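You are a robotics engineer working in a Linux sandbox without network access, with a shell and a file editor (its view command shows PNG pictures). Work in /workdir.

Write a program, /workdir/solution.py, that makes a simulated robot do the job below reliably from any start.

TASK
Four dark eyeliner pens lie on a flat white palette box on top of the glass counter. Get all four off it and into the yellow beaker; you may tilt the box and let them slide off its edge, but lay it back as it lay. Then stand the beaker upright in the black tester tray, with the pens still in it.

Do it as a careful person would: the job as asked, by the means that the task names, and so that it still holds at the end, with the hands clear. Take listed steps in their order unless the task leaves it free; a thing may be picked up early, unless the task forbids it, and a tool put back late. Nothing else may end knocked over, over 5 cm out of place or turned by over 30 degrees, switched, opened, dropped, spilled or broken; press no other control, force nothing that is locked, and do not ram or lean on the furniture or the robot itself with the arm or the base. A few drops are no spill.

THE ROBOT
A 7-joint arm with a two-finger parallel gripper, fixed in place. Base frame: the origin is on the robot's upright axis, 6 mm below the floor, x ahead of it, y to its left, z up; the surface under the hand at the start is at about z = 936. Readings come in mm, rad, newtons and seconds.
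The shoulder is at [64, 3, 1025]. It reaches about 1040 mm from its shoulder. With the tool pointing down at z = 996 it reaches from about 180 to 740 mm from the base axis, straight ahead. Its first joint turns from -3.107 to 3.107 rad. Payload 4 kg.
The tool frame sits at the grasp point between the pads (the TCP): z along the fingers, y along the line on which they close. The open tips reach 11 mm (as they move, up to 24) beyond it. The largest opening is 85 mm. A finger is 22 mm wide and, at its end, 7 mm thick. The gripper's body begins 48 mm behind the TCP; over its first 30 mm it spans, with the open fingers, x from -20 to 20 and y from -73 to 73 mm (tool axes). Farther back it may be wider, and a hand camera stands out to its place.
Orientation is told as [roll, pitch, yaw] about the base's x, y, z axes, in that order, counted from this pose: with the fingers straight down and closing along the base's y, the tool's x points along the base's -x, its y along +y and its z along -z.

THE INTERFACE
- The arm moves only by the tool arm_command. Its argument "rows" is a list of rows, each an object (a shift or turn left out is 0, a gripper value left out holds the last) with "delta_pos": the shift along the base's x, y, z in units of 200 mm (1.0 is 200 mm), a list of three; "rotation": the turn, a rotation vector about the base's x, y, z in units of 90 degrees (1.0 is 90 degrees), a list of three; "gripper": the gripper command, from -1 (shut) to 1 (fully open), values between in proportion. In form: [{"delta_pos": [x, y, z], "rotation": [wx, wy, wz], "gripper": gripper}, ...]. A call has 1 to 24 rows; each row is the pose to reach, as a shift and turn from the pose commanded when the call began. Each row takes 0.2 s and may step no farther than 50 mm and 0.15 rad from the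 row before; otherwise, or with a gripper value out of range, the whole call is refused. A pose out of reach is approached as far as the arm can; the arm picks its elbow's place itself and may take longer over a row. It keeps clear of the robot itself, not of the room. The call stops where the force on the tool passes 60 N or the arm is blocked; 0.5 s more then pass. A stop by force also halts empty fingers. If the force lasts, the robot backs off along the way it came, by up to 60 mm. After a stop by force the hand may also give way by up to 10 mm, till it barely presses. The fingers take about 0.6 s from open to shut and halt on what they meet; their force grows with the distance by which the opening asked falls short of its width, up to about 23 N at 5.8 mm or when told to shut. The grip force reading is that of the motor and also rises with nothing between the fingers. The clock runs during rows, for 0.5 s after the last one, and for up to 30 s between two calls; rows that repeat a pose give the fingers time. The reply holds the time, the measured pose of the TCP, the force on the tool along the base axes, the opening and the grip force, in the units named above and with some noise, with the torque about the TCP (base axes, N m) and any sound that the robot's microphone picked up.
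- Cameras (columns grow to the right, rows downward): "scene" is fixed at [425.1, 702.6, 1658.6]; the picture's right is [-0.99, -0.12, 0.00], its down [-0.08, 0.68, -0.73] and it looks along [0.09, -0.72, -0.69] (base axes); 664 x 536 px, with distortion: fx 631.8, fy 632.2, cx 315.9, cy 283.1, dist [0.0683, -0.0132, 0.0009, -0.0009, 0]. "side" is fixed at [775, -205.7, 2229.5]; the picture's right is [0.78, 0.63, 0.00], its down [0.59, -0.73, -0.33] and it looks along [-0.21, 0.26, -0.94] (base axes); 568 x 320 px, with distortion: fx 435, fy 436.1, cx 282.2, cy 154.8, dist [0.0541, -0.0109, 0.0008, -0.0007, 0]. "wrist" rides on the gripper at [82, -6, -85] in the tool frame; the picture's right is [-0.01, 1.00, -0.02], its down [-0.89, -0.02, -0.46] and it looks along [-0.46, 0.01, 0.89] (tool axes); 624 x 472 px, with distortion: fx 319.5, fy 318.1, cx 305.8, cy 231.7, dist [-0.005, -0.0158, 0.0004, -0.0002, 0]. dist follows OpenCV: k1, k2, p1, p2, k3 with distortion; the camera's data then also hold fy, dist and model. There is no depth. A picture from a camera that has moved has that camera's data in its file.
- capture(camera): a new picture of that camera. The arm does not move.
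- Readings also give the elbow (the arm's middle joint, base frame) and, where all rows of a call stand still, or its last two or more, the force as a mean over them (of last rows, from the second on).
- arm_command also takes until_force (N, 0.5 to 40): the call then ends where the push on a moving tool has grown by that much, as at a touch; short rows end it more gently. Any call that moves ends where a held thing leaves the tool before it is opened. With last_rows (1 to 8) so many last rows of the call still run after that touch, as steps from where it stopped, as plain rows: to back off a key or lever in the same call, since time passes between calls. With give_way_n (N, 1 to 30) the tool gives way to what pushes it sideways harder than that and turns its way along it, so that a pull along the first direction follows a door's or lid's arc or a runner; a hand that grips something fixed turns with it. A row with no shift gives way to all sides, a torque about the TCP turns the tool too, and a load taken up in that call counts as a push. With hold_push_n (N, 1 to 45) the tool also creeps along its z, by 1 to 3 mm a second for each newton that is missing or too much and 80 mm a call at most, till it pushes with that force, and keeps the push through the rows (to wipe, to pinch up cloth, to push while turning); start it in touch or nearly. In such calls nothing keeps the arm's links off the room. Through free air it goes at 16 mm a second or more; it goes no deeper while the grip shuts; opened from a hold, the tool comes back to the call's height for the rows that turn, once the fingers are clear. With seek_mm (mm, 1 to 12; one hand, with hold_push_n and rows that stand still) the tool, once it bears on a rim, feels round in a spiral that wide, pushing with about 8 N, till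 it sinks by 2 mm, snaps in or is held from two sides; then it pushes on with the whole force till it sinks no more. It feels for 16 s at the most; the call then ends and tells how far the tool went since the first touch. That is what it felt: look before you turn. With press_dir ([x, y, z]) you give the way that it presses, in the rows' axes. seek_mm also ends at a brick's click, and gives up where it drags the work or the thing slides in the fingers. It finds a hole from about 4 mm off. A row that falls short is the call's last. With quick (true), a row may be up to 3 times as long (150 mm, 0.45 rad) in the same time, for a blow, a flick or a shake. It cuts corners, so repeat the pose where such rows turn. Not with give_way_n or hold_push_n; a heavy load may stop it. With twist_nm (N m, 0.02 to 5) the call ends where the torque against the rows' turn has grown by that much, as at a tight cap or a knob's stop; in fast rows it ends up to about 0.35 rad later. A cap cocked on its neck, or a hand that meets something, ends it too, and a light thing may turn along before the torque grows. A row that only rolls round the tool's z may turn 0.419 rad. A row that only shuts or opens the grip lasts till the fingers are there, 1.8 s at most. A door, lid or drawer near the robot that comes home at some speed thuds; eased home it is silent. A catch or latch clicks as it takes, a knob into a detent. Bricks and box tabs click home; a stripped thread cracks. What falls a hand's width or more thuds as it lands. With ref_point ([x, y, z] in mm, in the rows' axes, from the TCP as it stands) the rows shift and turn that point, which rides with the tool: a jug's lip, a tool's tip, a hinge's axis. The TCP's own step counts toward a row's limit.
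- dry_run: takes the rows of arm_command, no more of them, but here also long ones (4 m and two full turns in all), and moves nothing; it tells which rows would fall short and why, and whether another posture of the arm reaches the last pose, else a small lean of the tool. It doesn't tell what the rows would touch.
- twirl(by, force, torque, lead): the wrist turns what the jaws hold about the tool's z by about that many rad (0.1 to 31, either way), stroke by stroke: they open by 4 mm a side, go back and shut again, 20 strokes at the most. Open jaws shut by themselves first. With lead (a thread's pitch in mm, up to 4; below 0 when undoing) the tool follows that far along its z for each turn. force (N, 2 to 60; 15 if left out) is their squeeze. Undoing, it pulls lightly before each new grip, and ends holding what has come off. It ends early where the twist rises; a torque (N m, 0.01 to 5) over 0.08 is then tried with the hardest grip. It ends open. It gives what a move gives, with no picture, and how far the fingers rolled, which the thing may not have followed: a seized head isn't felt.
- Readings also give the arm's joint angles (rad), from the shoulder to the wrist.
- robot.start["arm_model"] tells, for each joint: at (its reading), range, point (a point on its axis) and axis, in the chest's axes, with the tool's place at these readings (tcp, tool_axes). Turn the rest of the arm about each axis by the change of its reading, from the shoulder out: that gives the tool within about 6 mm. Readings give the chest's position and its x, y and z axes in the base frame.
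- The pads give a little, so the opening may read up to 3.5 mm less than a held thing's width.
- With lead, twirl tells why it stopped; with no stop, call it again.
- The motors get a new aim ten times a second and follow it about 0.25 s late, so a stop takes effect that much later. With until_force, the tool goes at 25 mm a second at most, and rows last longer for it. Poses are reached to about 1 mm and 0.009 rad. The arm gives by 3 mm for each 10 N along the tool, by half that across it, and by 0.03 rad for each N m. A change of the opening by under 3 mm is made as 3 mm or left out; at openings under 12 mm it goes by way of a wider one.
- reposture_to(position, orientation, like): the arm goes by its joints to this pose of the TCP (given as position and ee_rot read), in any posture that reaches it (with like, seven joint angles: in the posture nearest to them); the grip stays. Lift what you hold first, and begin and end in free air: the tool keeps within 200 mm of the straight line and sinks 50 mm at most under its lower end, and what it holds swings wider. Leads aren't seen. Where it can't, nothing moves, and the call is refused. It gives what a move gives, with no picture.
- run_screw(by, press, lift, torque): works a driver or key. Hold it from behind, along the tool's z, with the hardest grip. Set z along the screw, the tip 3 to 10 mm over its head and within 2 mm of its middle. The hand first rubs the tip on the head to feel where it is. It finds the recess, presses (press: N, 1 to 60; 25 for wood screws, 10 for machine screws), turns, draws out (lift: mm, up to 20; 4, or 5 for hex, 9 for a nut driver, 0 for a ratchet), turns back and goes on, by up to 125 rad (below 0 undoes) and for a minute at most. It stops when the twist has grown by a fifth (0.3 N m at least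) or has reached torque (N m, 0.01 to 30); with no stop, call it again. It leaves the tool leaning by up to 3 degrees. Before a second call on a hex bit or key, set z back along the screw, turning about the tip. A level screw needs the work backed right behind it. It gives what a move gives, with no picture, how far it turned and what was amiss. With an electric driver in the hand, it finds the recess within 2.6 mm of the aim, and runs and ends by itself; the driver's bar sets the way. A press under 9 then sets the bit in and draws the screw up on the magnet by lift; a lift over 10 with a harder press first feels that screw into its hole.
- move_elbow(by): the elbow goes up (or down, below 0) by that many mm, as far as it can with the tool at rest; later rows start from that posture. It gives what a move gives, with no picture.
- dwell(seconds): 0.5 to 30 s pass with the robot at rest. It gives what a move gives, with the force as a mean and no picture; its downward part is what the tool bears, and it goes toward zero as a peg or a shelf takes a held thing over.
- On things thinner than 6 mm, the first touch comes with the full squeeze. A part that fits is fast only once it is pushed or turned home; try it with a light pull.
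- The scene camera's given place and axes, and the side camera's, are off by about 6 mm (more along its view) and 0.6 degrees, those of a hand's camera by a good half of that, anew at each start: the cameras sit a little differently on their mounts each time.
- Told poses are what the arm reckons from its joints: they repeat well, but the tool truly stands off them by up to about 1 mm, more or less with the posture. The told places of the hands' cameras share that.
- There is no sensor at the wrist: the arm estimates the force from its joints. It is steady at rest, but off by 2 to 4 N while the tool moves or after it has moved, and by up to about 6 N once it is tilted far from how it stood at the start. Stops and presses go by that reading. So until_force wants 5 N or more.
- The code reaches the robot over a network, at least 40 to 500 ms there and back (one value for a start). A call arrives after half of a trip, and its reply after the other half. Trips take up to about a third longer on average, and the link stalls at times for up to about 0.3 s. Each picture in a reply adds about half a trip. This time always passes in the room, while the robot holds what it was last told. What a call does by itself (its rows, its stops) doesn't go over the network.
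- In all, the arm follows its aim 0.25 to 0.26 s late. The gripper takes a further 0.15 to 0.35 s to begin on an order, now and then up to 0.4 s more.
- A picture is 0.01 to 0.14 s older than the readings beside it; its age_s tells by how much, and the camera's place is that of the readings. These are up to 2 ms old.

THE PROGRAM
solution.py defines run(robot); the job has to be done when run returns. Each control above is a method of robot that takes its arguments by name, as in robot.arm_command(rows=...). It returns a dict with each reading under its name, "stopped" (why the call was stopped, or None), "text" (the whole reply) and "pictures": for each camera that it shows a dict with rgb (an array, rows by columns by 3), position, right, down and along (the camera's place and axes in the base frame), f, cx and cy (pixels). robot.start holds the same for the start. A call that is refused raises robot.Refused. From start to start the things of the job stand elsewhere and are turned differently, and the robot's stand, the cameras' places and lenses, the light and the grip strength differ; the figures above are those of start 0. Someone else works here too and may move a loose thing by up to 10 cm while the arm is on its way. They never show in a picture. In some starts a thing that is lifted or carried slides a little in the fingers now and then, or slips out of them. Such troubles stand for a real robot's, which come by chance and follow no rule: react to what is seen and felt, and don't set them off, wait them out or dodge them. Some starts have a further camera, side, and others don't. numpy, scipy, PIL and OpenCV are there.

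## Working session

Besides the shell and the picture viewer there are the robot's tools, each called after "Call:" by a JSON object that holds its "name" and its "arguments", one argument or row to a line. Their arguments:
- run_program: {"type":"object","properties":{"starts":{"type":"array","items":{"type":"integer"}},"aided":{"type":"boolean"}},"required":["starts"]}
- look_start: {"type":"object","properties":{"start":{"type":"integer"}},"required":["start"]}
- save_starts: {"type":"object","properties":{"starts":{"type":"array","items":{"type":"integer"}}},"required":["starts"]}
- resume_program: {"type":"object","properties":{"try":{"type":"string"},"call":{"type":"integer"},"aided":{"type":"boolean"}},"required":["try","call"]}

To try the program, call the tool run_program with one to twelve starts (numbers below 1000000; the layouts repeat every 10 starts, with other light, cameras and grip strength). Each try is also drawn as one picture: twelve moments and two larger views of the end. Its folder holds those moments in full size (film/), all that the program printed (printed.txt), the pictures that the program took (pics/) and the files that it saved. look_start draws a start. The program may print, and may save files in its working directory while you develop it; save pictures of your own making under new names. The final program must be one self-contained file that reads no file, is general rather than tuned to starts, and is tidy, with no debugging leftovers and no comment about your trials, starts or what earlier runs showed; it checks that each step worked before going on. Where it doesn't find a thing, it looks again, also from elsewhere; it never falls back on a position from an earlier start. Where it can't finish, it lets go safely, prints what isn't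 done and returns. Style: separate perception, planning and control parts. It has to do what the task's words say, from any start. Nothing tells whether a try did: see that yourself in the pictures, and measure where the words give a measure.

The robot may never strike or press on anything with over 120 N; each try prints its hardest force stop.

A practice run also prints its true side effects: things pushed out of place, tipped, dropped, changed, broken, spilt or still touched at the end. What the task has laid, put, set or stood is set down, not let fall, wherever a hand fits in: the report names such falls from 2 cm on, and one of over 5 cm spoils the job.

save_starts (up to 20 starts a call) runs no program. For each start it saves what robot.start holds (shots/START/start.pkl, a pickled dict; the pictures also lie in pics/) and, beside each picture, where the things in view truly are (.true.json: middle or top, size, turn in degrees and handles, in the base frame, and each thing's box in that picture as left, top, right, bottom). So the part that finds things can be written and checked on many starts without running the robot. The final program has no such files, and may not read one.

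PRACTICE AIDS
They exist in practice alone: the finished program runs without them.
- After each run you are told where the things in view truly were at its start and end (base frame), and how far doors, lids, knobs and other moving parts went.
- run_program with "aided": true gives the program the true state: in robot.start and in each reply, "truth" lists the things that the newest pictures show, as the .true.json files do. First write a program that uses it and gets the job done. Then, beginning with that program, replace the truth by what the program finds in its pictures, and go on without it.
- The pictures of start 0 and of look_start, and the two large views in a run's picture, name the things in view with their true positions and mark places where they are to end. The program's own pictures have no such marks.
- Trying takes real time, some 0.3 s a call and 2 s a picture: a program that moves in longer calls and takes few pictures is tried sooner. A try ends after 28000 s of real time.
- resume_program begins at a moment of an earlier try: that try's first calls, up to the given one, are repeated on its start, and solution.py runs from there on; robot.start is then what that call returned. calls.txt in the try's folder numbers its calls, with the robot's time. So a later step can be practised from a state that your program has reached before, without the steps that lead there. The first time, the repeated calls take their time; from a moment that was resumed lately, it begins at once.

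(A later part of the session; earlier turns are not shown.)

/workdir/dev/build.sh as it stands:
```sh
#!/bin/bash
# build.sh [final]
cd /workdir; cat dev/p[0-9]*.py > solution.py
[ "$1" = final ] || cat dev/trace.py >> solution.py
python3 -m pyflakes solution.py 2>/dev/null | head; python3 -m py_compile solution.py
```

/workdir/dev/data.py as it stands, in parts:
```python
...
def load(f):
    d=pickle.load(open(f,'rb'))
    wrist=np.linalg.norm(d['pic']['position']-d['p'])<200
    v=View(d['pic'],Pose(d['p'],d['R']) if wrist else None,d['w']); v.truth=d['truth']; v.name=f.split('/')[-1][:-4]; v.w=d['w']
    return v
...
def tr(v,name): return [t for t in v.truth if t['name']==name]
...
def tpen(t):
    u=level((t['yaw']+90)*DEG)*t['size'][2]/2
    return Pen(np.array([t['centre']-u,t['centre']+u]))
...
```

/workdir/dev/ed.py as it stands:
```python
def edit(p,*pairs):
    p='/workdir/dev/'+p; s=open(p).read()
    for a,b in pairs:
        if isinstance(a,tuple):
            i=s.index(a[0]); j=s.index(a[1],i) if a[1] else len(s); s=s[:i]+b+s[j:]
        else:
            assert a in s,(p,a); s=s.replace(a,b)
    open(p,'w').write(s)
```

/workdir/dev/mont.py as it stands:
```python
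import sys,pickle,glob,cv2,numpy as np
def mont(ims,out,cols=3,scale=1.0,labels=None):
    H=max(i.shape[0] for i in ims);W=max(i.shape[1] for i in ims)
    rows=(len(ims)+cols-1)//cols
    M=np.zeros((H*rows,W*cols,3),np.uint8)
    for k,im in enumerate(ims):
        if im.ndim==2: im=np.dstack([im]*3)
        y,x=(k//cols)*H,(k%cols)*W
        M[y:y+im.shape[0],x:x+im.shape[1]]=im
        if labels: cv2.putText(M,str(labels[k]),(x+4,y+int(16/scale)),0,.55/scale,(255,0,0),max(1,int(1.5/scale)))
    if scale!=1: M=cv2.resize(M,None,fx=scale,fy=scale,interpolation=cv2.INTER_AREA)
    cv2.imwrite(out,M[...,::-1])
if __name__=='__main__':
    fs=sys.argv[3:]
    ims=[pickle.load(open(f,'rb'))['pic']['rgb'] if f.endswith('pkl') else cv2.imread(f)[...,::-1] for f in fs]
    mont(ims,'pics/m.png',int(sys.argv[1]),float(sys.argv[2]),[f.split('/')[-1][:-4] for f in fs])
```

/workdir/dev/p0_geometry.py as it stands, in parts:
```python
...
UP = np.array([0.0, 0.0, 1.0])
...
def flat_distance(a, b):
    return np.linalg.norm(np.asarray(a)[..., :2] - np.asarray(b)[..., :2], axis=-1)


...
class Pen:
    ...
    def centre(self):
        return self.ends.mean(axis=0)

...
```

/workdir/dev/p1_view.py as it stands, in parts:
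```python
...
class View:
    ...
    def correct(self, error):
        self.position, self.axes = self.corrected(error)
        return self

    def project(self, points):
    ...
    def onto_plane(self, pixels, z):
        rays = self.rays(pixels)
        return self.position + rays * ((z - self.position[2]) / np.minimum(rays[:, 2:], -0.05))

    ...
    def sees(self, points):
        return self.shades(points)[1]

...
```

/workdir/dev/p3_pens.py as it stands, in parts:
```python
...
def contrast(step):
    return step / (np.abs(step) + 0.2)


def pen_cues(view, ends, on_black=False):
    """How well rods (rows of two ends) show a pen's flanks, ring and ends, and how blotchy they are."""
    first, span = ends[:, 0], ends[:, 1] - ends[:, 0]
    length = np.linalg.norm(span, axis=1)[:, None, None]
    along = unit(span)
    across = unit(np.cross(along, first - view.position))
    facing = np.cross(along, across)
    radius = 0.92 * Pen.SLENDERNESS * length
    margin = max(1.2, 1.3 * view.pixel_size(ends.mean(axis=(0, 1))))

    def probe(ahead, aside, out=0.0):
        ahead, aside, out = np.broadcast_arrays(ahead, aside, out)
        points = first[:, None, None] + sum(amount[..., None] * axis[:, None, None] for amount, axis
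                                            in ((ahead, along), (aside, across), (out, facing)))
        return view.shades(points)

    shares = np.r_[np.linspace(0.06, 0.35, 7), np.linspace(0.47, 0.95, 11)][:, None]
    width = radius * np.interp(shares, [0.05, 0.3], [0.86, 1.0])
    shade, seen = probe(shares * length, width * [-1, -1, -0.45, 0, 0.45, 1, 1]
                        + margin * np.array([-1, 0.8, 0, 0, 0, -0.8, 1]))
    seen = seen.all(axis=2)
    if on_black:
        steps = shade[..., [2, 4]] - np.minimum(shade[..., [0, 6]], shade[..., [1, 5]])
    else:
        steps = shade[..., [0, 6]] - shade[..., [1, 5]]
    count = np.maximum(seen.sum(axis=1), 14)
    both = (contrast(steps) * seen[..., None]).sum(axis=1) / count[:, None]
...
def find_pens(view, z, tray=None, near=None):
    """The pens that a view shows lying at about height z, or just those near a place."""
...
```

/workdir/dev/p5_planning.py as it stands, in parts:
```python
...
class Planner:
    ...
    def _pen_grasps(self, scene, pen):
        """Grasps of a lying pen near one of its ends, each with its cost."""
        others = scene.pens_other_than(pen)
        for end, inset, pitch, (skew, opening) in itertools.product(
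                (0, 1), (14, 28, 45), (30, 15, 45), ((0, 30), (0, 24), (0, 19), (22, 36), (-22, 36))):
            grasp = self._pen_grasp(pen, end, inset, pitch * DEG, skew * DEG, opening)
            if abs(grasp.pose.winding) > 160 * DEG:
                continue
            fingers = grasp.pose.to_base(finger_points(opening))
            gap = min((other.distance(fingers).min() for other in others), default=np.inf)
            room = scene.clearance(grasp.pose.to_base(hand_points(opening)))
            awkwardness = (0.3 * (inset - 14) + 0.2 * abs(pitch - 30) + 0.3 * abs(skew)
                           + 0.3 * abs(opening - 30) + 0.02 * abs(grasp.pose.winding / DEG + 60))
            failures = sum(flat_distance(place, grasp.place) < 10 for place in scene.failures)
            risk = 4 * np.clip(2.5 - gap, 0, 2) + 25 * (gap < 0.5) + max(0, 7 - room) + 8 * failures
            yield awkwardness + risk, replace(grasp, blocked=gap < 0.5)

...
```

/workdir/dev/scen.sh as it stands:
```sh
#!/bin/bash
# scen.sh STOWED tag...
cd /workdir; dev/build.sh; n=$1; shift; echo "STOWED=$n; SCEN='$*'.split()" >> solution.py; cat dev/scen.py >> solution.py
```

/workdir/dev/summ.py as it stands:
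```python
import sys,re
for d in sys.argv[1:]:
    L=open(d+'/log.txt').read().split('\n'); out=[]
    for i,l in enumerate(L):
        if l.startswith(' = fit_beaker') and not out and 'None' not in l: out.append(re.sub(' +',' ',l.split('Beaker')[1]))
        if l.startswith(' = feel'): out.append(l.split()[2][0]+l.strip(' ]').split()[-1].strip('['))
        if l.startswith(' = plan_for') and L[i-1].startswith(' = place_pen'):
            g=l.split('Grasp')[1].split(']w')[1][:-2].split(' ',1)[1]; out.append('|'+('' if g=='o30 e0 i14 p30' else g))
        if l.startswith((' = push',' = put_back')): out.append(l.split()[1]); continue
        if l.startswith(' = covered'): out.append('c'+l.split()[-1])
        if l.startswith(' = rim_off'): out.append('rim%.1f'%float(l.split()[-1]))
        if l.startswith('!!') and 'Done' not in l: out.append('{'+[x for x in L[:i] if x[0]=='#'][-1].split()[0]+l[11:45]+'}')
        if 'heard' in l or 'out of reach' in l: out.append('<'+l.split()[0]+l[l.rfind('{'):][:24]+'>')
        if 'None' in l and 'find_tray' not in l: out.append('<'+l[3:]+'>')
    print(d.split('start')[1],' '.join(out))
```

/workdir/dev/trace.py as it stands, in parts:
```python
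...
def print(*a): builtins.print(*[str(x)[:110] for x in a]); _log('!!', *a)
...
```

```bash
cd /workdir; for s in 41 46; do grep "closer look" -B7 runs/017_start$s/log.txt | grep -v "^#.*Pose\|^--\|plan_for\|covered" | cut -c1-200 | sed -n 1,14p; done; grep "o36" -A6 runs/017_start41/log.txt | grep "plan_for\|feel" | cut -c1-200
```

```text
#35 look c11 place_pen wrist
 = pens_in [Pen[412.3 182.5 944.9 489.3  90.2 944.9]L120s0.78, Pen[439.  205.4 944.9 517.  114.3 944.9]L120s0.76, Pen[478.  240.1 944.9 555.2 148.3 944.9]L120s0.73, Pen[466.5 228.6 944.9 543.9 137.2 9
#38 look c12 place_pen wrist
 = locate_pen Pen[438.3 205.2 948.4 514.2 115.9 950.8]L117s0.76
!! Setback: a closer look showed no pen where one was expected.
#44 look c14 place_pen wrist
 = pens_in [Pen[411.9 181.7 944.9 488.9  89.7 944.9]L120s0.78, Pen[439.  204.8 944.9 516.2 113.6 944.9]L120s0.76, Pen[477.8 239.6 944.9 554.7 147.7 944.9]L120s0.69]
#47 look c15 place_pen wrist
 = locate_pen Pen[438.2 205.6 948.8 514.9 114.5 947. ]L119s0.76
!! Setback: a closer look showed no pen where one was expected.
#84 look c24 place_pen wrist
 = pens_in [Pen[464.  180.2 944.9 541.8  87.7 944.9]L121s0.73, Pen[477.5 239.4 944.9 554.7 147.5 944.9]L120s0.68, Pen[685.8 318.6 944.9 605.3 250.6 944.9]L105s0.47]
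#87 look c25 place_pen wrist
 = locate_pen Pen[465.9 179.3 938.  550.9  80.6 923. ]L131s0.44
#55 look c15 place_pen wrist
 = pens_in [Pen[330.9 223.6 942.2 423.8 139.6 942.2]L125s0.78, Pen[506.7 354.8 942.2 579.3 262.9 942.2]L117s0.74, Pen[384.6 283.8 942.2 476.6 201.3 942.2]L124s0.58]
#58 look c16 place_pen wrist
!! Setback: a closer look showed no pen where one was expected.
#105 look c29 place_pen wrist
 = pens_in [Pen[384.6 283.8 942.2 477.3 200.9 942.2]L124s0.57]
#108 look c30 place_pen wrist
!! Setback: a closer look showed no pen where one was expected.
#121 look c36 place_pen wrist
 = pens_in [Pen[395.  297.2 942.2 487.9 213.2 942.2]L125s0.71]
#124 look c37 place_pen wrist
!! Setback: a closer look showed no pen where one was expected.
#134 look c41 place_pen wrist
 = pens_in [Pen[395.9 298.  942.2 488.  214.7 942.2]L124s0.75]
 = plan_for [Pen[601.9 392.4 944.9 658.7 291.8 944.9]L116s0.68, Grasp(Pose[603.7 384.2 965.6]w-71 o36 e0 i14 p30)]
 = plan_for [Pen[607.1 402.6 929.  667.3 298.2 929.1]L121s0.72, Grasp(Pose[609.  394.5 949.8]w-71 o36 e0 i14 p30)]
 = feel True [ 1.2  0.4 50.3]
 = plan_for [Pen[602.  392.2 944.9 658.4 291.8 944.9]L115s0.69, Grasp(Pose[603.8 384.1 965.6]w-71 o36 e0 i14 p30)]
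 = plan_for [Pen[606.5 402.5 931.6 666.2 299.3 929.7]L119s0.70, Grasp(Pose[615.4 382.3 951.9]w-70 o36 e0 i28 p30)]
 = feel True [ 1.1 -0.2 32.2]
 = plan_for [Pen[602.3 392.3 944.9 658.6 291.5 944.9]L115s0.70, Grasp(Pose[604.  384.2 965.6]w-71 o36 e0 i14 p30)]
 = plan_for [Pen[606.7 402.7 931.3 666.3 299.4 931.1]L119s0.71, Grasp(Pose[608.6 394.5 952.1]w-71 o36 e0 i14 p30)]
 = feel True [-0.   0.4 47.8]
```

```bash
cd /workdir && F=$(grep "o36" -B3 runs/017_start41/log.txt | grep "look c.*place_pen" | head -1 | awk '{print "runs/017_start41/"$3"_"$4".pkl"}'); python3 dev/mont.py 2 1 runs/017_start41/c12*.pkl runs/017_start46/c30*.pkl runs/017_start41/c25*.pkl $F
```

```text
(no output)
```

View /workdir/pics/m.png

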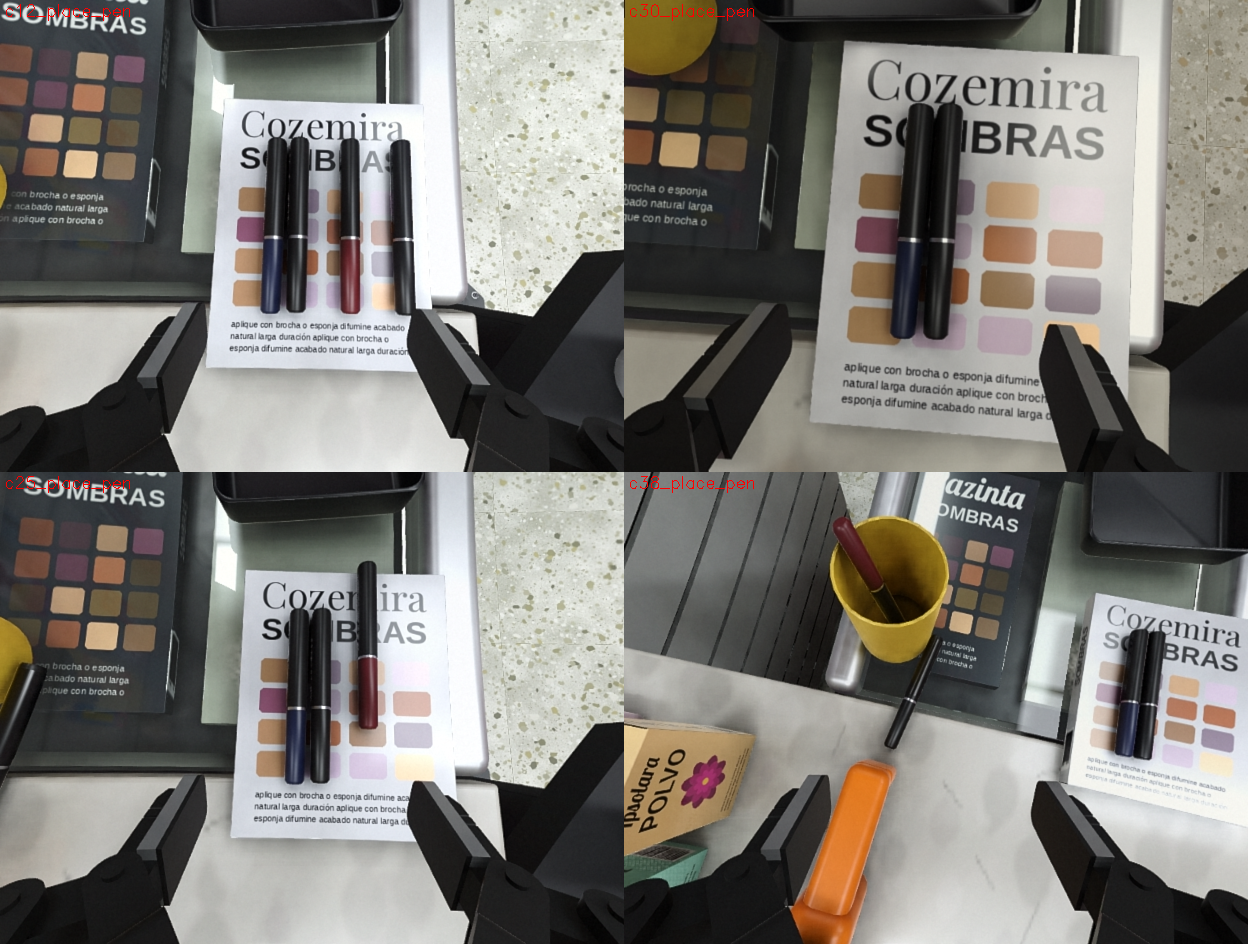

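```bash
cd /workdir; cat dev/t_pens.py; cp dev/p3_pens.py /tmp/p3_old.py; grep -n "45" dev/p7_job.py | head
```

```text
exec(open('/workdir/dev/data.py').read())
PEN_SCORE=0.35
lies_in=lambda t,p: t.outside(p)<0
import collections
S=collections.defaultdict(list);F=[];T=[]
for r in sorted(glob.glob('runs/005*'))+sorted(glob.glob('runs/004*')):
    V=calrun(r); tray=ttray(V); z0=tr(V[0],'staff beaker')[0]['foot_top_z'][0]
    for v in (V if '005' in r else V[:5]):
        t0=time.time(); P=find_pens(v,z0+15,tray); T.append(time.time()-t0)
        used=set()
        for t in tr(v,'eyeliner'):
            p=tpen(t); c=v.onto_plane(v.project(p.centre[None]),z0+15)[0]
            m=[i for i,q in enumerate(P) if flat_distance(q.centre,c)<9]
            used|=set(m)
            if v.sees(np.linspace(*p.ends,10)).mean()<0.9: continue
            kind='tray' if lies_in(tray,p.centre) else 'box' if p.centre[2]>z0+15 else 'glass'
            S[kind,v.name[4:9]].append(P[m[0]].score if m else 0)
        F+=[(round(q.score,2),r[5:],v.name,q.centre[:2].round(),lies_in(tray,q.centre),np.ravel(pen_cues(v,q.ends[None]))*10) for i,q in enumerate(P) if i not in used]
for k in sorted(S): print(k,len(S[k]),(np.sort(S[k])[:9]*100).astype(int),int(100*np.median(S[k])))
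F.sort(key=lambda x:-x[0])
for f in F[:10]: print(*f)
print(len(T),[sum(f[0]>x for f in F) for x in(.35,.4,.45,.5)],np.mean(T))
294:        self.let_go(self.planner.RELEASE_OPENING, back_off=45)
308:        hover = pose.shifted(45 * UP)
380:        carry_z = place.position[2] - Tray.FLOOR + Tray.DEPTH + 45
```

```bash
cd /workdir && sed -i 's/for f in F\[:10\]/for f in F[:4]/' dev/t_pens.py && (python3 dev/t_pens.py > /tmp/old.txt &) ; sleep 5; cd /workdir; python3 - <<'E'
exec(open('/workdir/dev/ed.py').read())
edit('p3_pens.py',
('''    """How well rods (rows of two ends) show a pen's flanks, ring and ends, and how blotchy they are."""
''','''    """How well rods (rows of two ends) show a pen's flanks, ring and ends, and how blotchy they are.

    One of the flanks may be that of another pen which lies alongside.
    """
'''),
(("    shade, seen = probe(shares * length, width *","    jumps = "),'''    shade, seen = probe(shares * length, width * [-1, -1, -0.45, 0, 0.45, 1, 1, -4, 4]
                        + margin * np.array([-1, 0.8, 0, 0, 0, -0.8, 1, -2, 2]))
    seen = seen[..., :7].all(axis=2)
    count = np.maximum(seen.sum(axis=1), 14)

    def side_means(steps):
        return (contrast(steps) * seen[..., None]).sum(axis=1) / count[:, None]

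    if on_black:
        sides = side_means(shade[..., [2, 4]] - np.minimum(shade[..., [0, 6]], shade[..., [1, 5]]))
        weaker = sides.min(axis=1)
    else:
        sides = side_means(shade[..., [0, 6]] - shade[..., [1, 5]])
        beyond = side_means(shade[..., 7:] - shade[..., 2:5].mean(axis=2, keepdims=True) - 0.3)
        weaker = np.maximum(sides.min(axis=1), 0.8 * sides.max(axis=1) * beyond.min(axis=1).clip(0))
    flanks = 0.25 * sides.max(axis=1) + 0.75 * weaker
'''))
E
cat > dev/t_adj.py <<'E'
exec(open('/workdir/dev/data.py').read())
for r in sorted(glob.glob(sys.argv[1])):
    S=[];F=[];E=[]
    for f in sorted(glob.glob(r+'/c*_place_pen.pkl'))[2:16]:
        v=load(f).correct(pickle.load(open(f,'rb'))['err']); T=[t for t in tr(v,'eyeliner') if t.get('tilt',0)>80 or t['foot_top_z'][1]-t['foot_top_z'][0]<25]
        z=max([t['centre'][2] for t in T]); P=find_pens(v,z); used=set()
        for t in T:
            p=tpen(t); c=v.onto_plane(v.project(p.centre[None]),z)[0]
            m=[i for i,q in enumerate(P) if flat_distance(q.centre,c)<7]; used|=set(m)
            if v.sees(np.linspace(*p.ends,10)).mean()<0.9 or sum(flat_distance(u['centre'],p.centre)<20 for u in T)<2: continue
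            S.append(P[m[0]].score if m else 0)
            if m: E.append((P[m[0]].centre-c)@np.cross(UP,p.direction))
        F+=[round(q.score,2) for i,q in enumerate(P) if i not in used]
    print(r,(np.array(S)*100).astype(int),F,np.array(E))
E
python3 dev/t_adj.py 'runs/017*'; python3 dev/t_pens.py > /tmp/new.txt; paste -d'\n' /tmp/old.txt /tmp/new.txt
```

```text
runs/017_start41 [59 73 53 57 55 69  0 58 65 75 51 60 50 77 68  0 67  0 59 55 74  0 57 63 69 54 60] [0.48, 0.45, 0.49] [-0.1 -0.9 -0.2 -1.3 -0.1 -1.3 -1.1 -0.8 -0.9 -1.7 -1.2 -3.4 -1.1 -1.2 -1.6 -1.1 -0.7 -1.  -1.2 -1.2 -1.5  1.9 -0.9]
runs/017_start43 [75 79 70 77 61 76 72 72 75 73 53 71 75 67 52] [] [1.2 0.6 1.1 1.  0.7 0.6 1.3 1.1 0.6 1.  0.8 1.4 0.7 1.1 0.9]
runs/017_start45 [76 78 72 77 67 79 77 73 76 79 76 70] [] [ 0.2 -0.8 -0.  -0.9 -0.3 -1.3  0.1 -0.4  0.4 -0.5  0.2 -0.3]
runs/017_start46 [54 75 56 64 62 72  0 62 57 59 78 45 61 77 61 70  0 62 61 72 47 59 63 75 45 60] [] [-0.9 -0.6 -1.1 -1.2 -1.4 -1.3 -0.5  0.8 -1.  -2.7  3.1 -1.2 -0.1 -1.6 -1.6 -0.6 -1.1 -1.   1.6 -0.5 -1.1 -0.8  1.5 -0.5]
('box', 'box') 40 [73 73 73 73 74 74 74 75 75] 76
('box', 'box') 40 [73 73 73 73 74 74 74 75 75] 76
('box', 'close') 9 [61 67 67 70 70 72 72 74 77] 70
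('box', 'close') 9 [61 67 67 70 70 72 72 74 77] 70
('box', 'pre') 31 [51 55 55 56 56 57 57 61 62] 67
('box', 'pre') 31 [51 55 55 56 56 57 57 61 62] 68
('box', 'ref0') 20 [69 69 73 74 74 75 75 75 76] 77
('box', 'ref0') 20 [69 69 73 74 74 75 75 75 76] 77
('box', 'ref2') 7 [50 52 73 76 77 78 78] 76
('box', 'ref2') 7 [50 52 73 76 77 78 78] 76
('box', 'stray') 6 [57 60 66 72 73 75] 69
('box', 'stray') 6 [57 60 66 72 73 75] 69
('box', 'surve') 60 [69 70 70 71 71 72 72 73 73] 76
('box', 'surve') 60 [69 70 70 71 71 72 72 73 73] 76
('box', 'tray') 4 [51 72 72 73] 72
('box', 'tray') 4 [51 72 72 73] 72
('glass', 'close') 71 [ 0  0 40 42 44 47 48 48 48] 67
('glass', 'close') 71 [ 0  0 40 42 44 47 48 48 48] 67
('glass', 'stray') 35 [ 0 40 42 42 43 48 49 53 53] 63
('glass', 'stray') 35 [ 0 40 42 42 43 48 49 53 53] 63
('glass', 'tray') 11 [45 48 59 60 65 67 68 68 72] 67
('glass', 'tray') 11 [45 48 59 60 65 67 68 68 72] 67
('tray', 'close') 17 [67 67 69 69 70 70 70 71 71] 71
('tray', 'close') 17 [67 67 69 69 70 70 70 71 71] 71
('tray', 'stray') 11 [61 63 66 67 68 69 71 72 72] 69
('tray', 'stray') 11 [61 63 66 67 68 69 71 72 72] 69
('tray', 'tray') 5 [69 73 73 76 76] 73
('tray', 'tray') 5 [69 73 73 76 76] 73
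0.66 005_start28 c16_close1 [702. 211.] False [7.2 8.7 3.9 0.2]
0.66 005_start28 c16_close1 [702. 211.] False [7.2 8.7 3.9 0.2]
0.53 005_start28 c12_close1 [553. 358.] False [5.5 6.7 3.9 0.1]
0.53 005_start28 c12_close1 [553. 358.] False [5.5 6.7 3.9 0.1]
0.53 005_start30 c16_close1 [713. 351.] False [4.9 7.8 8.2 0.1]
0.53 005_start30 c16_close1 [713. 351.] False [4.9 7.8 8.2 0.1]
0.5 005_start28 c05_stray0 [557. 346.] False [4.7 6.8 3.7 0. ]
0.5 005_start28 c05_stray0 [557. 346.] False [4.7 6.8 3.7 0. ]
130 [58, 13, 5, 3] 1.605272362782405
130 [58, 13, 5, 3] 1.9441895521604098
```

```bash
cd /workdir && python3 - <<'E'
exec(open('/workdir/dev/ed.py').read())
edit('p3_pens.py',("0.8 * sides.max(axis=1) * beyond","0.95 * sides.max(axis=1) * beyond"))
edit('p5_planning.py',
('''        for end, inset, pitch, (skew, opening) in itertools.product(
                (0, 1), (14, 28, 45), (30, 15, 45), ((0, 30), (0, 24), (0, 19), (22, 36), (-22, 36))):
''','''        jaws = ((0, 30), (0, 24), (0, 19), (22, 36), (-22, 36), (45, 52), (-45, 52))
        for end, inset, pitch, (skew, opening) in itertools.product((0, 1), (14, 28, 45), (30, 15, 45), jaws):
'''),
("+ max(0, 7 - room) + 8 * failures","+ max(0, 7 - room, 7 - 2 * room) + 8 * failures"))
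E
python3 dev/t_adj.py 'runs/017_start4[16]' | cut -c1-150; dev/scen.sh 0 adjacent pdrop0.75 bmove_a bmove_b bmove_c
```

```text
runs/017_start41 [59 73 55 61 59 69 57 62 65 75 53 60 53 77 68 58 67  0 63 55 74  0 61 68 69 58 65] [0.48, 0.45, 0.49] [-0.1 -0.9 -0.2 -1.3 -0.2 -1.3 
runs/017_start46 [59 75 60 64 66 72  0 66 61 64 78 45 66 77 65 70  0 66 65 73 50 63 64 75 48 64] [] [-0.8 -0.6 -1.1 -1.2 -1.4 -1.3 -0.5  0.8 -1.  -2.7
```

Call:
{"name": "run_program", "arguments": {
  "starts": [41,46,48],
  "aided": true
}}

```text
start 41: the program ran to its end; ended at 424 s after 230 calls; force stops 0; side effects: eyeliner on the floor; eyeliner on the floor; picture: runs/018_start41/film.png
truly, at the start (base frame, mm): eyeliner middle [450.0, 137.0, 949.0], turned -139.0 degrees; staff beaker middle [700.0, 325.0, 973.0], turned 165.0 degrees; eyeliner middle [477.0, 160.0, 948.0], turned -139.0 degrees; eyeliner middle [504.0, 184.0, 948.0], turned -139.0 degrees; eyeliner middle [531.0, 207.0, 947.0], turned -139.0 degrees; tester tray top [651.0, 27.0, 929.0], turned -133.0 degrees
truly, at the end (base frame, mm): staff beaker middle [961.0, 586.0, 42.0], turned -134.0 degrees; eyeliner middle [637.0, 355.0, 931.0], turned -133.0 degrees; eyeliner middle [746.0, 254.0, 931.0], turned -119.0 degrees; tester tray top [651.0, 27.0, 929.0], turned -133.0 degrees; eyeshadow palette box middle [490.0, 173.0, 934.0], turned -139.0 degrees; eyeshadow palette box middle [588.0, 104.0, 895.0], turned -139.0 degrees; black tester tray middle [651.0, 27.0, 939.0], turned -133.0 degrees
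truly, parts that move: price gun trigger turns from 0 (shut) to 16 (open) degrees: -0 at the start, -0 to -0 on the way, -0 at the end; brush drawer slides from 0 (shut) to 304 (open) mm: 0 at the start, 0 to 0 on the way, 0 at the end
Setback: scenario adjacent.
Setback: scenario drop.
Setback: a closer look showed no pen where one was expected.
Setback: the pen is not between the fingers.
Setback: the pen is not between the fingers.
Setback: the beaker is no longer in view.
Setback: no upright beaker is to be seen.
Setback: no upright beaker is to be seen.
Setback: no upright beaker is to be seen.
Not done: only 2 of 4 pens are known to be in the beaker.
Not done: the beaker was not seen standing in the tray.

start 46: the program ran to its end; ended at 397 s after 207 calls; force stops 0; side effects: none; picture: runs/018_start46/film.png
truly, at the start (base frame, mm): eyeliner middle [375.0, 187.0, 953.0], turned -132.0 degrees; staff beaker middle [632.0, 305.0, 976.0], turned 37.0 degrees; eyeliner middle [401.0, 216.0, 953.0], turned -132.0 degrees; eyeliner middle [426.0, 245.0, 952.0], turned -132.0 degrees; eyeliner middle [452.0, 274.0, 952.0], turned -132.0 degrees; tester tray top [582.0, 158.0, 932.0], turned -127.0 degrees; eyeshadow palette box middle [409.0, 234.0, 937.0], turned -132.0 degrees; price gun trigger middle [360.0, 486.0, 947.0], turned to -0.0 degrees (shut 0.0, open 16.0); price gun middle [368.0, 528.0, 986.0], turned -101.0 degrees; brush drawer middle [221.0, 470.0, 797.0], slid to 0.0 (shut 0.0, open 304.0)
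truly, at the end (base frame, mm): eyeliner middle [596.0, 168.0, 994.0], turned 119.0 degrees; staff beaker middle [582.0, 156.0, 980.0], turned 26.0 degrees; eyeliner middle [581.0, 176.0, 993.0], turned 48.0 degrees; eyeliner middle [584.0, 153.0, 992.0], turned 133.0 degrees; eyeliner middle [573.0, 164.0, 995.0], turned 106.0 degrees; black tester tray middle [582.0, 158.0, 942.0], turned -127.0 degrees; eyeshadow palette box middle [510.0, 185.0, 899.0], turned -132.0 degrees; eyeshadow palette box middle [411.0, 234.0, 937.0], turned -131.0 degrees; emery board middle [675.0, 58.0, 929.0], turned -107.0 degrees; emery board middle [702.0, 82.0, 929.0], turned -107.0 degrees; emery board middle [698.0, 44.0, 931.0], turned -104.0 degrees; emery board middle [729.0, 54.0, 934.0], turned -131.0 degrees; emery board middle [719.0, 38.0, 931.0], turned -106.0 degrees; emery board middle [732.0, 40.0, 929.0], turned -124.0 degrees; eyeshadow palette box middle [629.0, 320.0, 898.0], turned -132.0 degrees; emery board middle [737.0, 27.0, 936.0], turned -101.0 degrees
truly, parts that move: price gun trigger turns from 0 (shut) to 16 (open) degrees: -0 at the start, -0 to -0 on the way, -0 at the end; brush drawer slides from 0 (shut) to 304 (open) mm: 0 at the start, 0 to 0 on the way, 0 at the end
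Setback: scenario adjacent.
Setback: scenario drop.
Setback: the pen is not between the fingers.
Setback: the pen is not between the fingers.
Setback: a closer look showed no pen where one was expected.
Done: the pens are in the beaker, and the beaker stands in the tray.

start 48: the program ran to its end; ended at 533 s after 268 calls; force stops 0; side effects: none; picture: runs/018_start48/film.png
truly, at the start (base frame, mm): eyeliner middle [445.0, 194.0, 961.0], turned -138.0 degrees; staff beaker middle [759.0, 277.0, 988.0], turned 56.0 degrees; eyeliner middle [471.0, 218.0, 961.0], turned -138.0 degrees; eyeliner middle [497.0, 242.0, 960.0], turned -138.0 degrees; eyeliner middle [524.0, 265.0, 960.0], turned -138.0 degrees; tester tray top [656.0, 87.0, 942.0], turned -109.0 degrees; eyeshadow palette box middle [484.0, 230.0, 947.0], turned -138.0 degrees; black tester tray middle [656.0, 87.0, 952.0], turned -109.0 degrees; eyeshadow palette box middle [584.0, 164.0, 908.0], turned -138.0 degrees
truly, at the end (base frame, mm): eyeliner middle [660.0, 98.0, 1000.0], turned -22.0 degrees; staff beaker middle [655.0, 88.0, 992.0], turned 22.0 degrees; eyeliner middle [659.0, 74.0, 1003.0], turned 27.0 degrees; eyeliner middle [643.0, 70.0, 1004.0], turned -76.0 degrees; eyeliner middle [671.0, 85.0, 1001.0], turned 76.0 degrees; tester tray top [656.0, 87.0, 942.0], turned -109.0 degrees; black tester tray middle [656.0, 87.0, 952.0], turned -109.0 degrees; eyeshadow palette box middle [584.0, 164.0, 908.0], turned -138.0 degrees; emery board middle [760.0, 26.0, 939.0], turned -125.0 degrees; emery board middle [756.0, 1.0, 941.0], turned -110.0 degrees; emery board middle [774.0, 10.0, 939.0], turned -127.0 degrees; emery board middle [776.0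, -6.0, 941.0], turned -113.0 degrees; emery board middle [788.0, 9.0, 943.0], turned -138.0 degrees; emery board middle [789.0, -5.0, 939.0], turned -130.0 degrees; eyeshadow palette box middle [482.0, 233.0, 947.0], turned -138.0 degrees; emery board middle [794.0, -21.0, 946.0], turned -107.0 degrees
truly, parts that move: brush drawer slides from 0 (shut) to 304 (open) mm: 0 at the start, 0 to 0 on the way, 0 at the end; price gun trigger turns from 0 (shut) to 16 (open) degrees: -0 at the start, -0 to -0 on the way, -0 at the end
Setback: scenario adjacent.
Setback: scenario drop.
Setback: a closer look showed no pen where one was expected.
Setback: the pen is not between the fingers.
Setback: the beaker is no longer in view.
Setback: the pen is not between the fingers.
Setback: the arm stopped in row 3: the held thing left the tool.
Done: the pens are in the beaker, and the beaker stands in the tray.
```

```bash
cd /workdir && python3 dev/summ.py runs/018* | sed 's/<fit_beaker None> //g'
```

```text
41 [698.5 324.9 926.7]h94.6r40.0 | T11.3 {#20 SCEN bmove_a} {#20 SCEN adjacent} T7.2 {#25 scenario adjacent.} put_back c3 | T11.6 {#43 SCEN bmove_b} {#43 SCEN pdrop0.75} <#44{'heard': 'thud'}> {#45 scenario drop.} put_back c4 | T10.5 {#63 SCEN bmove_c} F-0.2 c87 |o52 e1 i14 p45 T9.5 F-0.2 c127 {#104 a closer look showed no pen where} c128 |o36 e0 i14 p30 T50.3 {#119 the pen is not between the finger} put_back c130 |o30 e1 i45 p15 T39.8 {#132 the pen is not between the finger} put_back c116 |o36 e0 i28 p15 T9.8 <#148{'heard': 'thud, thud, t> <find_beaker None> {#152 the beaker is no longer in view.} T3. put_back <find_beaker None> {#182 no upright beaker is to be seen.} <find_beaker None> {#206 no upright beaker is to be seen.} <find_beaker None> {#230 no upright beaker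 is to be seen.} {#230: only 2 of 4 pens are known to be} {#230: the beaker was not seen standing}
46 [631.6 302.7 924.9]h100.0r40.5 | T9.4 {#20 SCEN bmove_a} {#20 SCEN adjacent} T7.8 {#25 scenario adjacent.} put_back c0 | T11.1 {#44 SCEN bmove_b} {#44 SCEN pdrop0.75} {#46 scenario drop.} put_back c0 | T10.3 {#63 SCEN bmove_c} F-0.6 c72 <locate_pen None> | T22.9 {#86 the pen is not between the finger} put_back c74 | T8.5 F-0.4 c152 |o52 e1 i14 p30 T18.9 {#122 the pen is not between the finger} put_back c151 {#133 a closer look showed no pen where} c149 | T14.9 F0.3 c211 | T10.9 F-0.2 c266 F0.3 rim0.3 rim0.8 T12.6 rim1.8 c292
48 [758.7 277.1 934.3]h103.0r39.3 | T11.8 {#20 SCEN bmove_a} {#20 SCEN adjacent} T6.6 {#25 scenario adjacent.} put_back c0 |o24 e0 i14 p30 T11.8 {#43 SCEN bmove_b} {#43 SCEN pdrop0.75} <#44{'heard': 'thud'}> {#45 scenario drop.} put_back c0 | T11.4 {#62 SCEN bmove_c} F-1.2 c67 |o52 e1 i14 p45 T8.5 F0.1 c99 {#100 a closer look showed no pen where} c95 |o30 e1 i14 p30 T10.3 F-0.5 c125 |o36 e1 i14 p45 T36.9 {#137 the pen is not between the finger} put_back c136 |o36 e1 i28 p45 T61.4 <find_beaker None> {#162 the beaker is no longer in view.} T8.8 put_back c137 |o52 e1 i14 p45 T8.7 {#185 the pen is not between the finger} put_back c146 |o52 e0 i45 p30 T8.5 {#204 the arm stopped in row 3: the hel} put_back c112 |o36 e0 i28 p30 T11.4 T15.6 c209 F0.3 rim2.7 rim2.4 T10.1 rim1.3 c218
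```

```bash
cd /workdir && ls dev runs | head -150 && wc -l dev/p*.py && cat dev/build.sh
```

```text
dev:
aided1.py
aided2.py
aided3.py
base.py
build.sh
cal.pkl
data.py
ed.py
kin.py
mont.py
p0_geometry.py
p1_view.py
p2_beaker.py
p3_pens.py
p4_tray.py
p5_planning.py
p6_control.py
p7_job.py
peek.py
scen.py
scen.sh
summ.py
t_adj.py
t_around.py
t_beaker.py
t_bk2.py
t_held.py
t_ik.py
t_pens.py
t_pens2.py
t_pens3.py
t_plan.py
t_rim.py
t_top.py
t_tray.py
trace.py

runs:
002_start0
003_start1
003_start2
003_start9
004_start0
004_start11
004_start12
004_start19
004_start3
004_start4
004_start5
004_start6
004_start7
004_start8
005_start21
005_start23
005_start27
005_start28
005_start30
006_start1
006_start5
007_start100
007_start101
007_start102
007_start103
007_start104
007_start105
007_start106
007_start107
007_start108
007_start109
008_start102
008_start105
008_start109
008_start4
009_start105
009_start109
009_start110
009_start111
009_start112
009_start113
009_start116
009_start117
010_start114
010_start115
010_start118
010_start119
010_start120
010_start121
010_start122
010_start123
010_start124
010_start125
010_start126
010_start128
011_start115
012_start115
013_start115
013_start126
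013_start129
013_start132
014_start129
015_start129
016_start40
016_start42
016_start44
016_start47
016_start49
017_start41
017_start43
017_start45
017_start46
018_start41
018_start46
018_start48
  255 dev/p0_geometry.py
  186 dev/p1_view.py
  160 dev/p2_beaker.py
  196 dev/p3_pens.py
   88 dev/p4_tray.py
  256 dev/p5_planning.py
  111 dev/p6_control.py
  416 dev/p7_job.py
   10 dev/peek.py
 1678 total
#!/bin/bash
# build.sh [final]
cd /workdir; cat dev/p[0-9]*.py > solution.py
[ "$1" = final ] || cat dev/trace.py >> solution.py
python3 -m pyflakes solution.py 2>/dev/null | head; python3 -m py_compile solution.py
```

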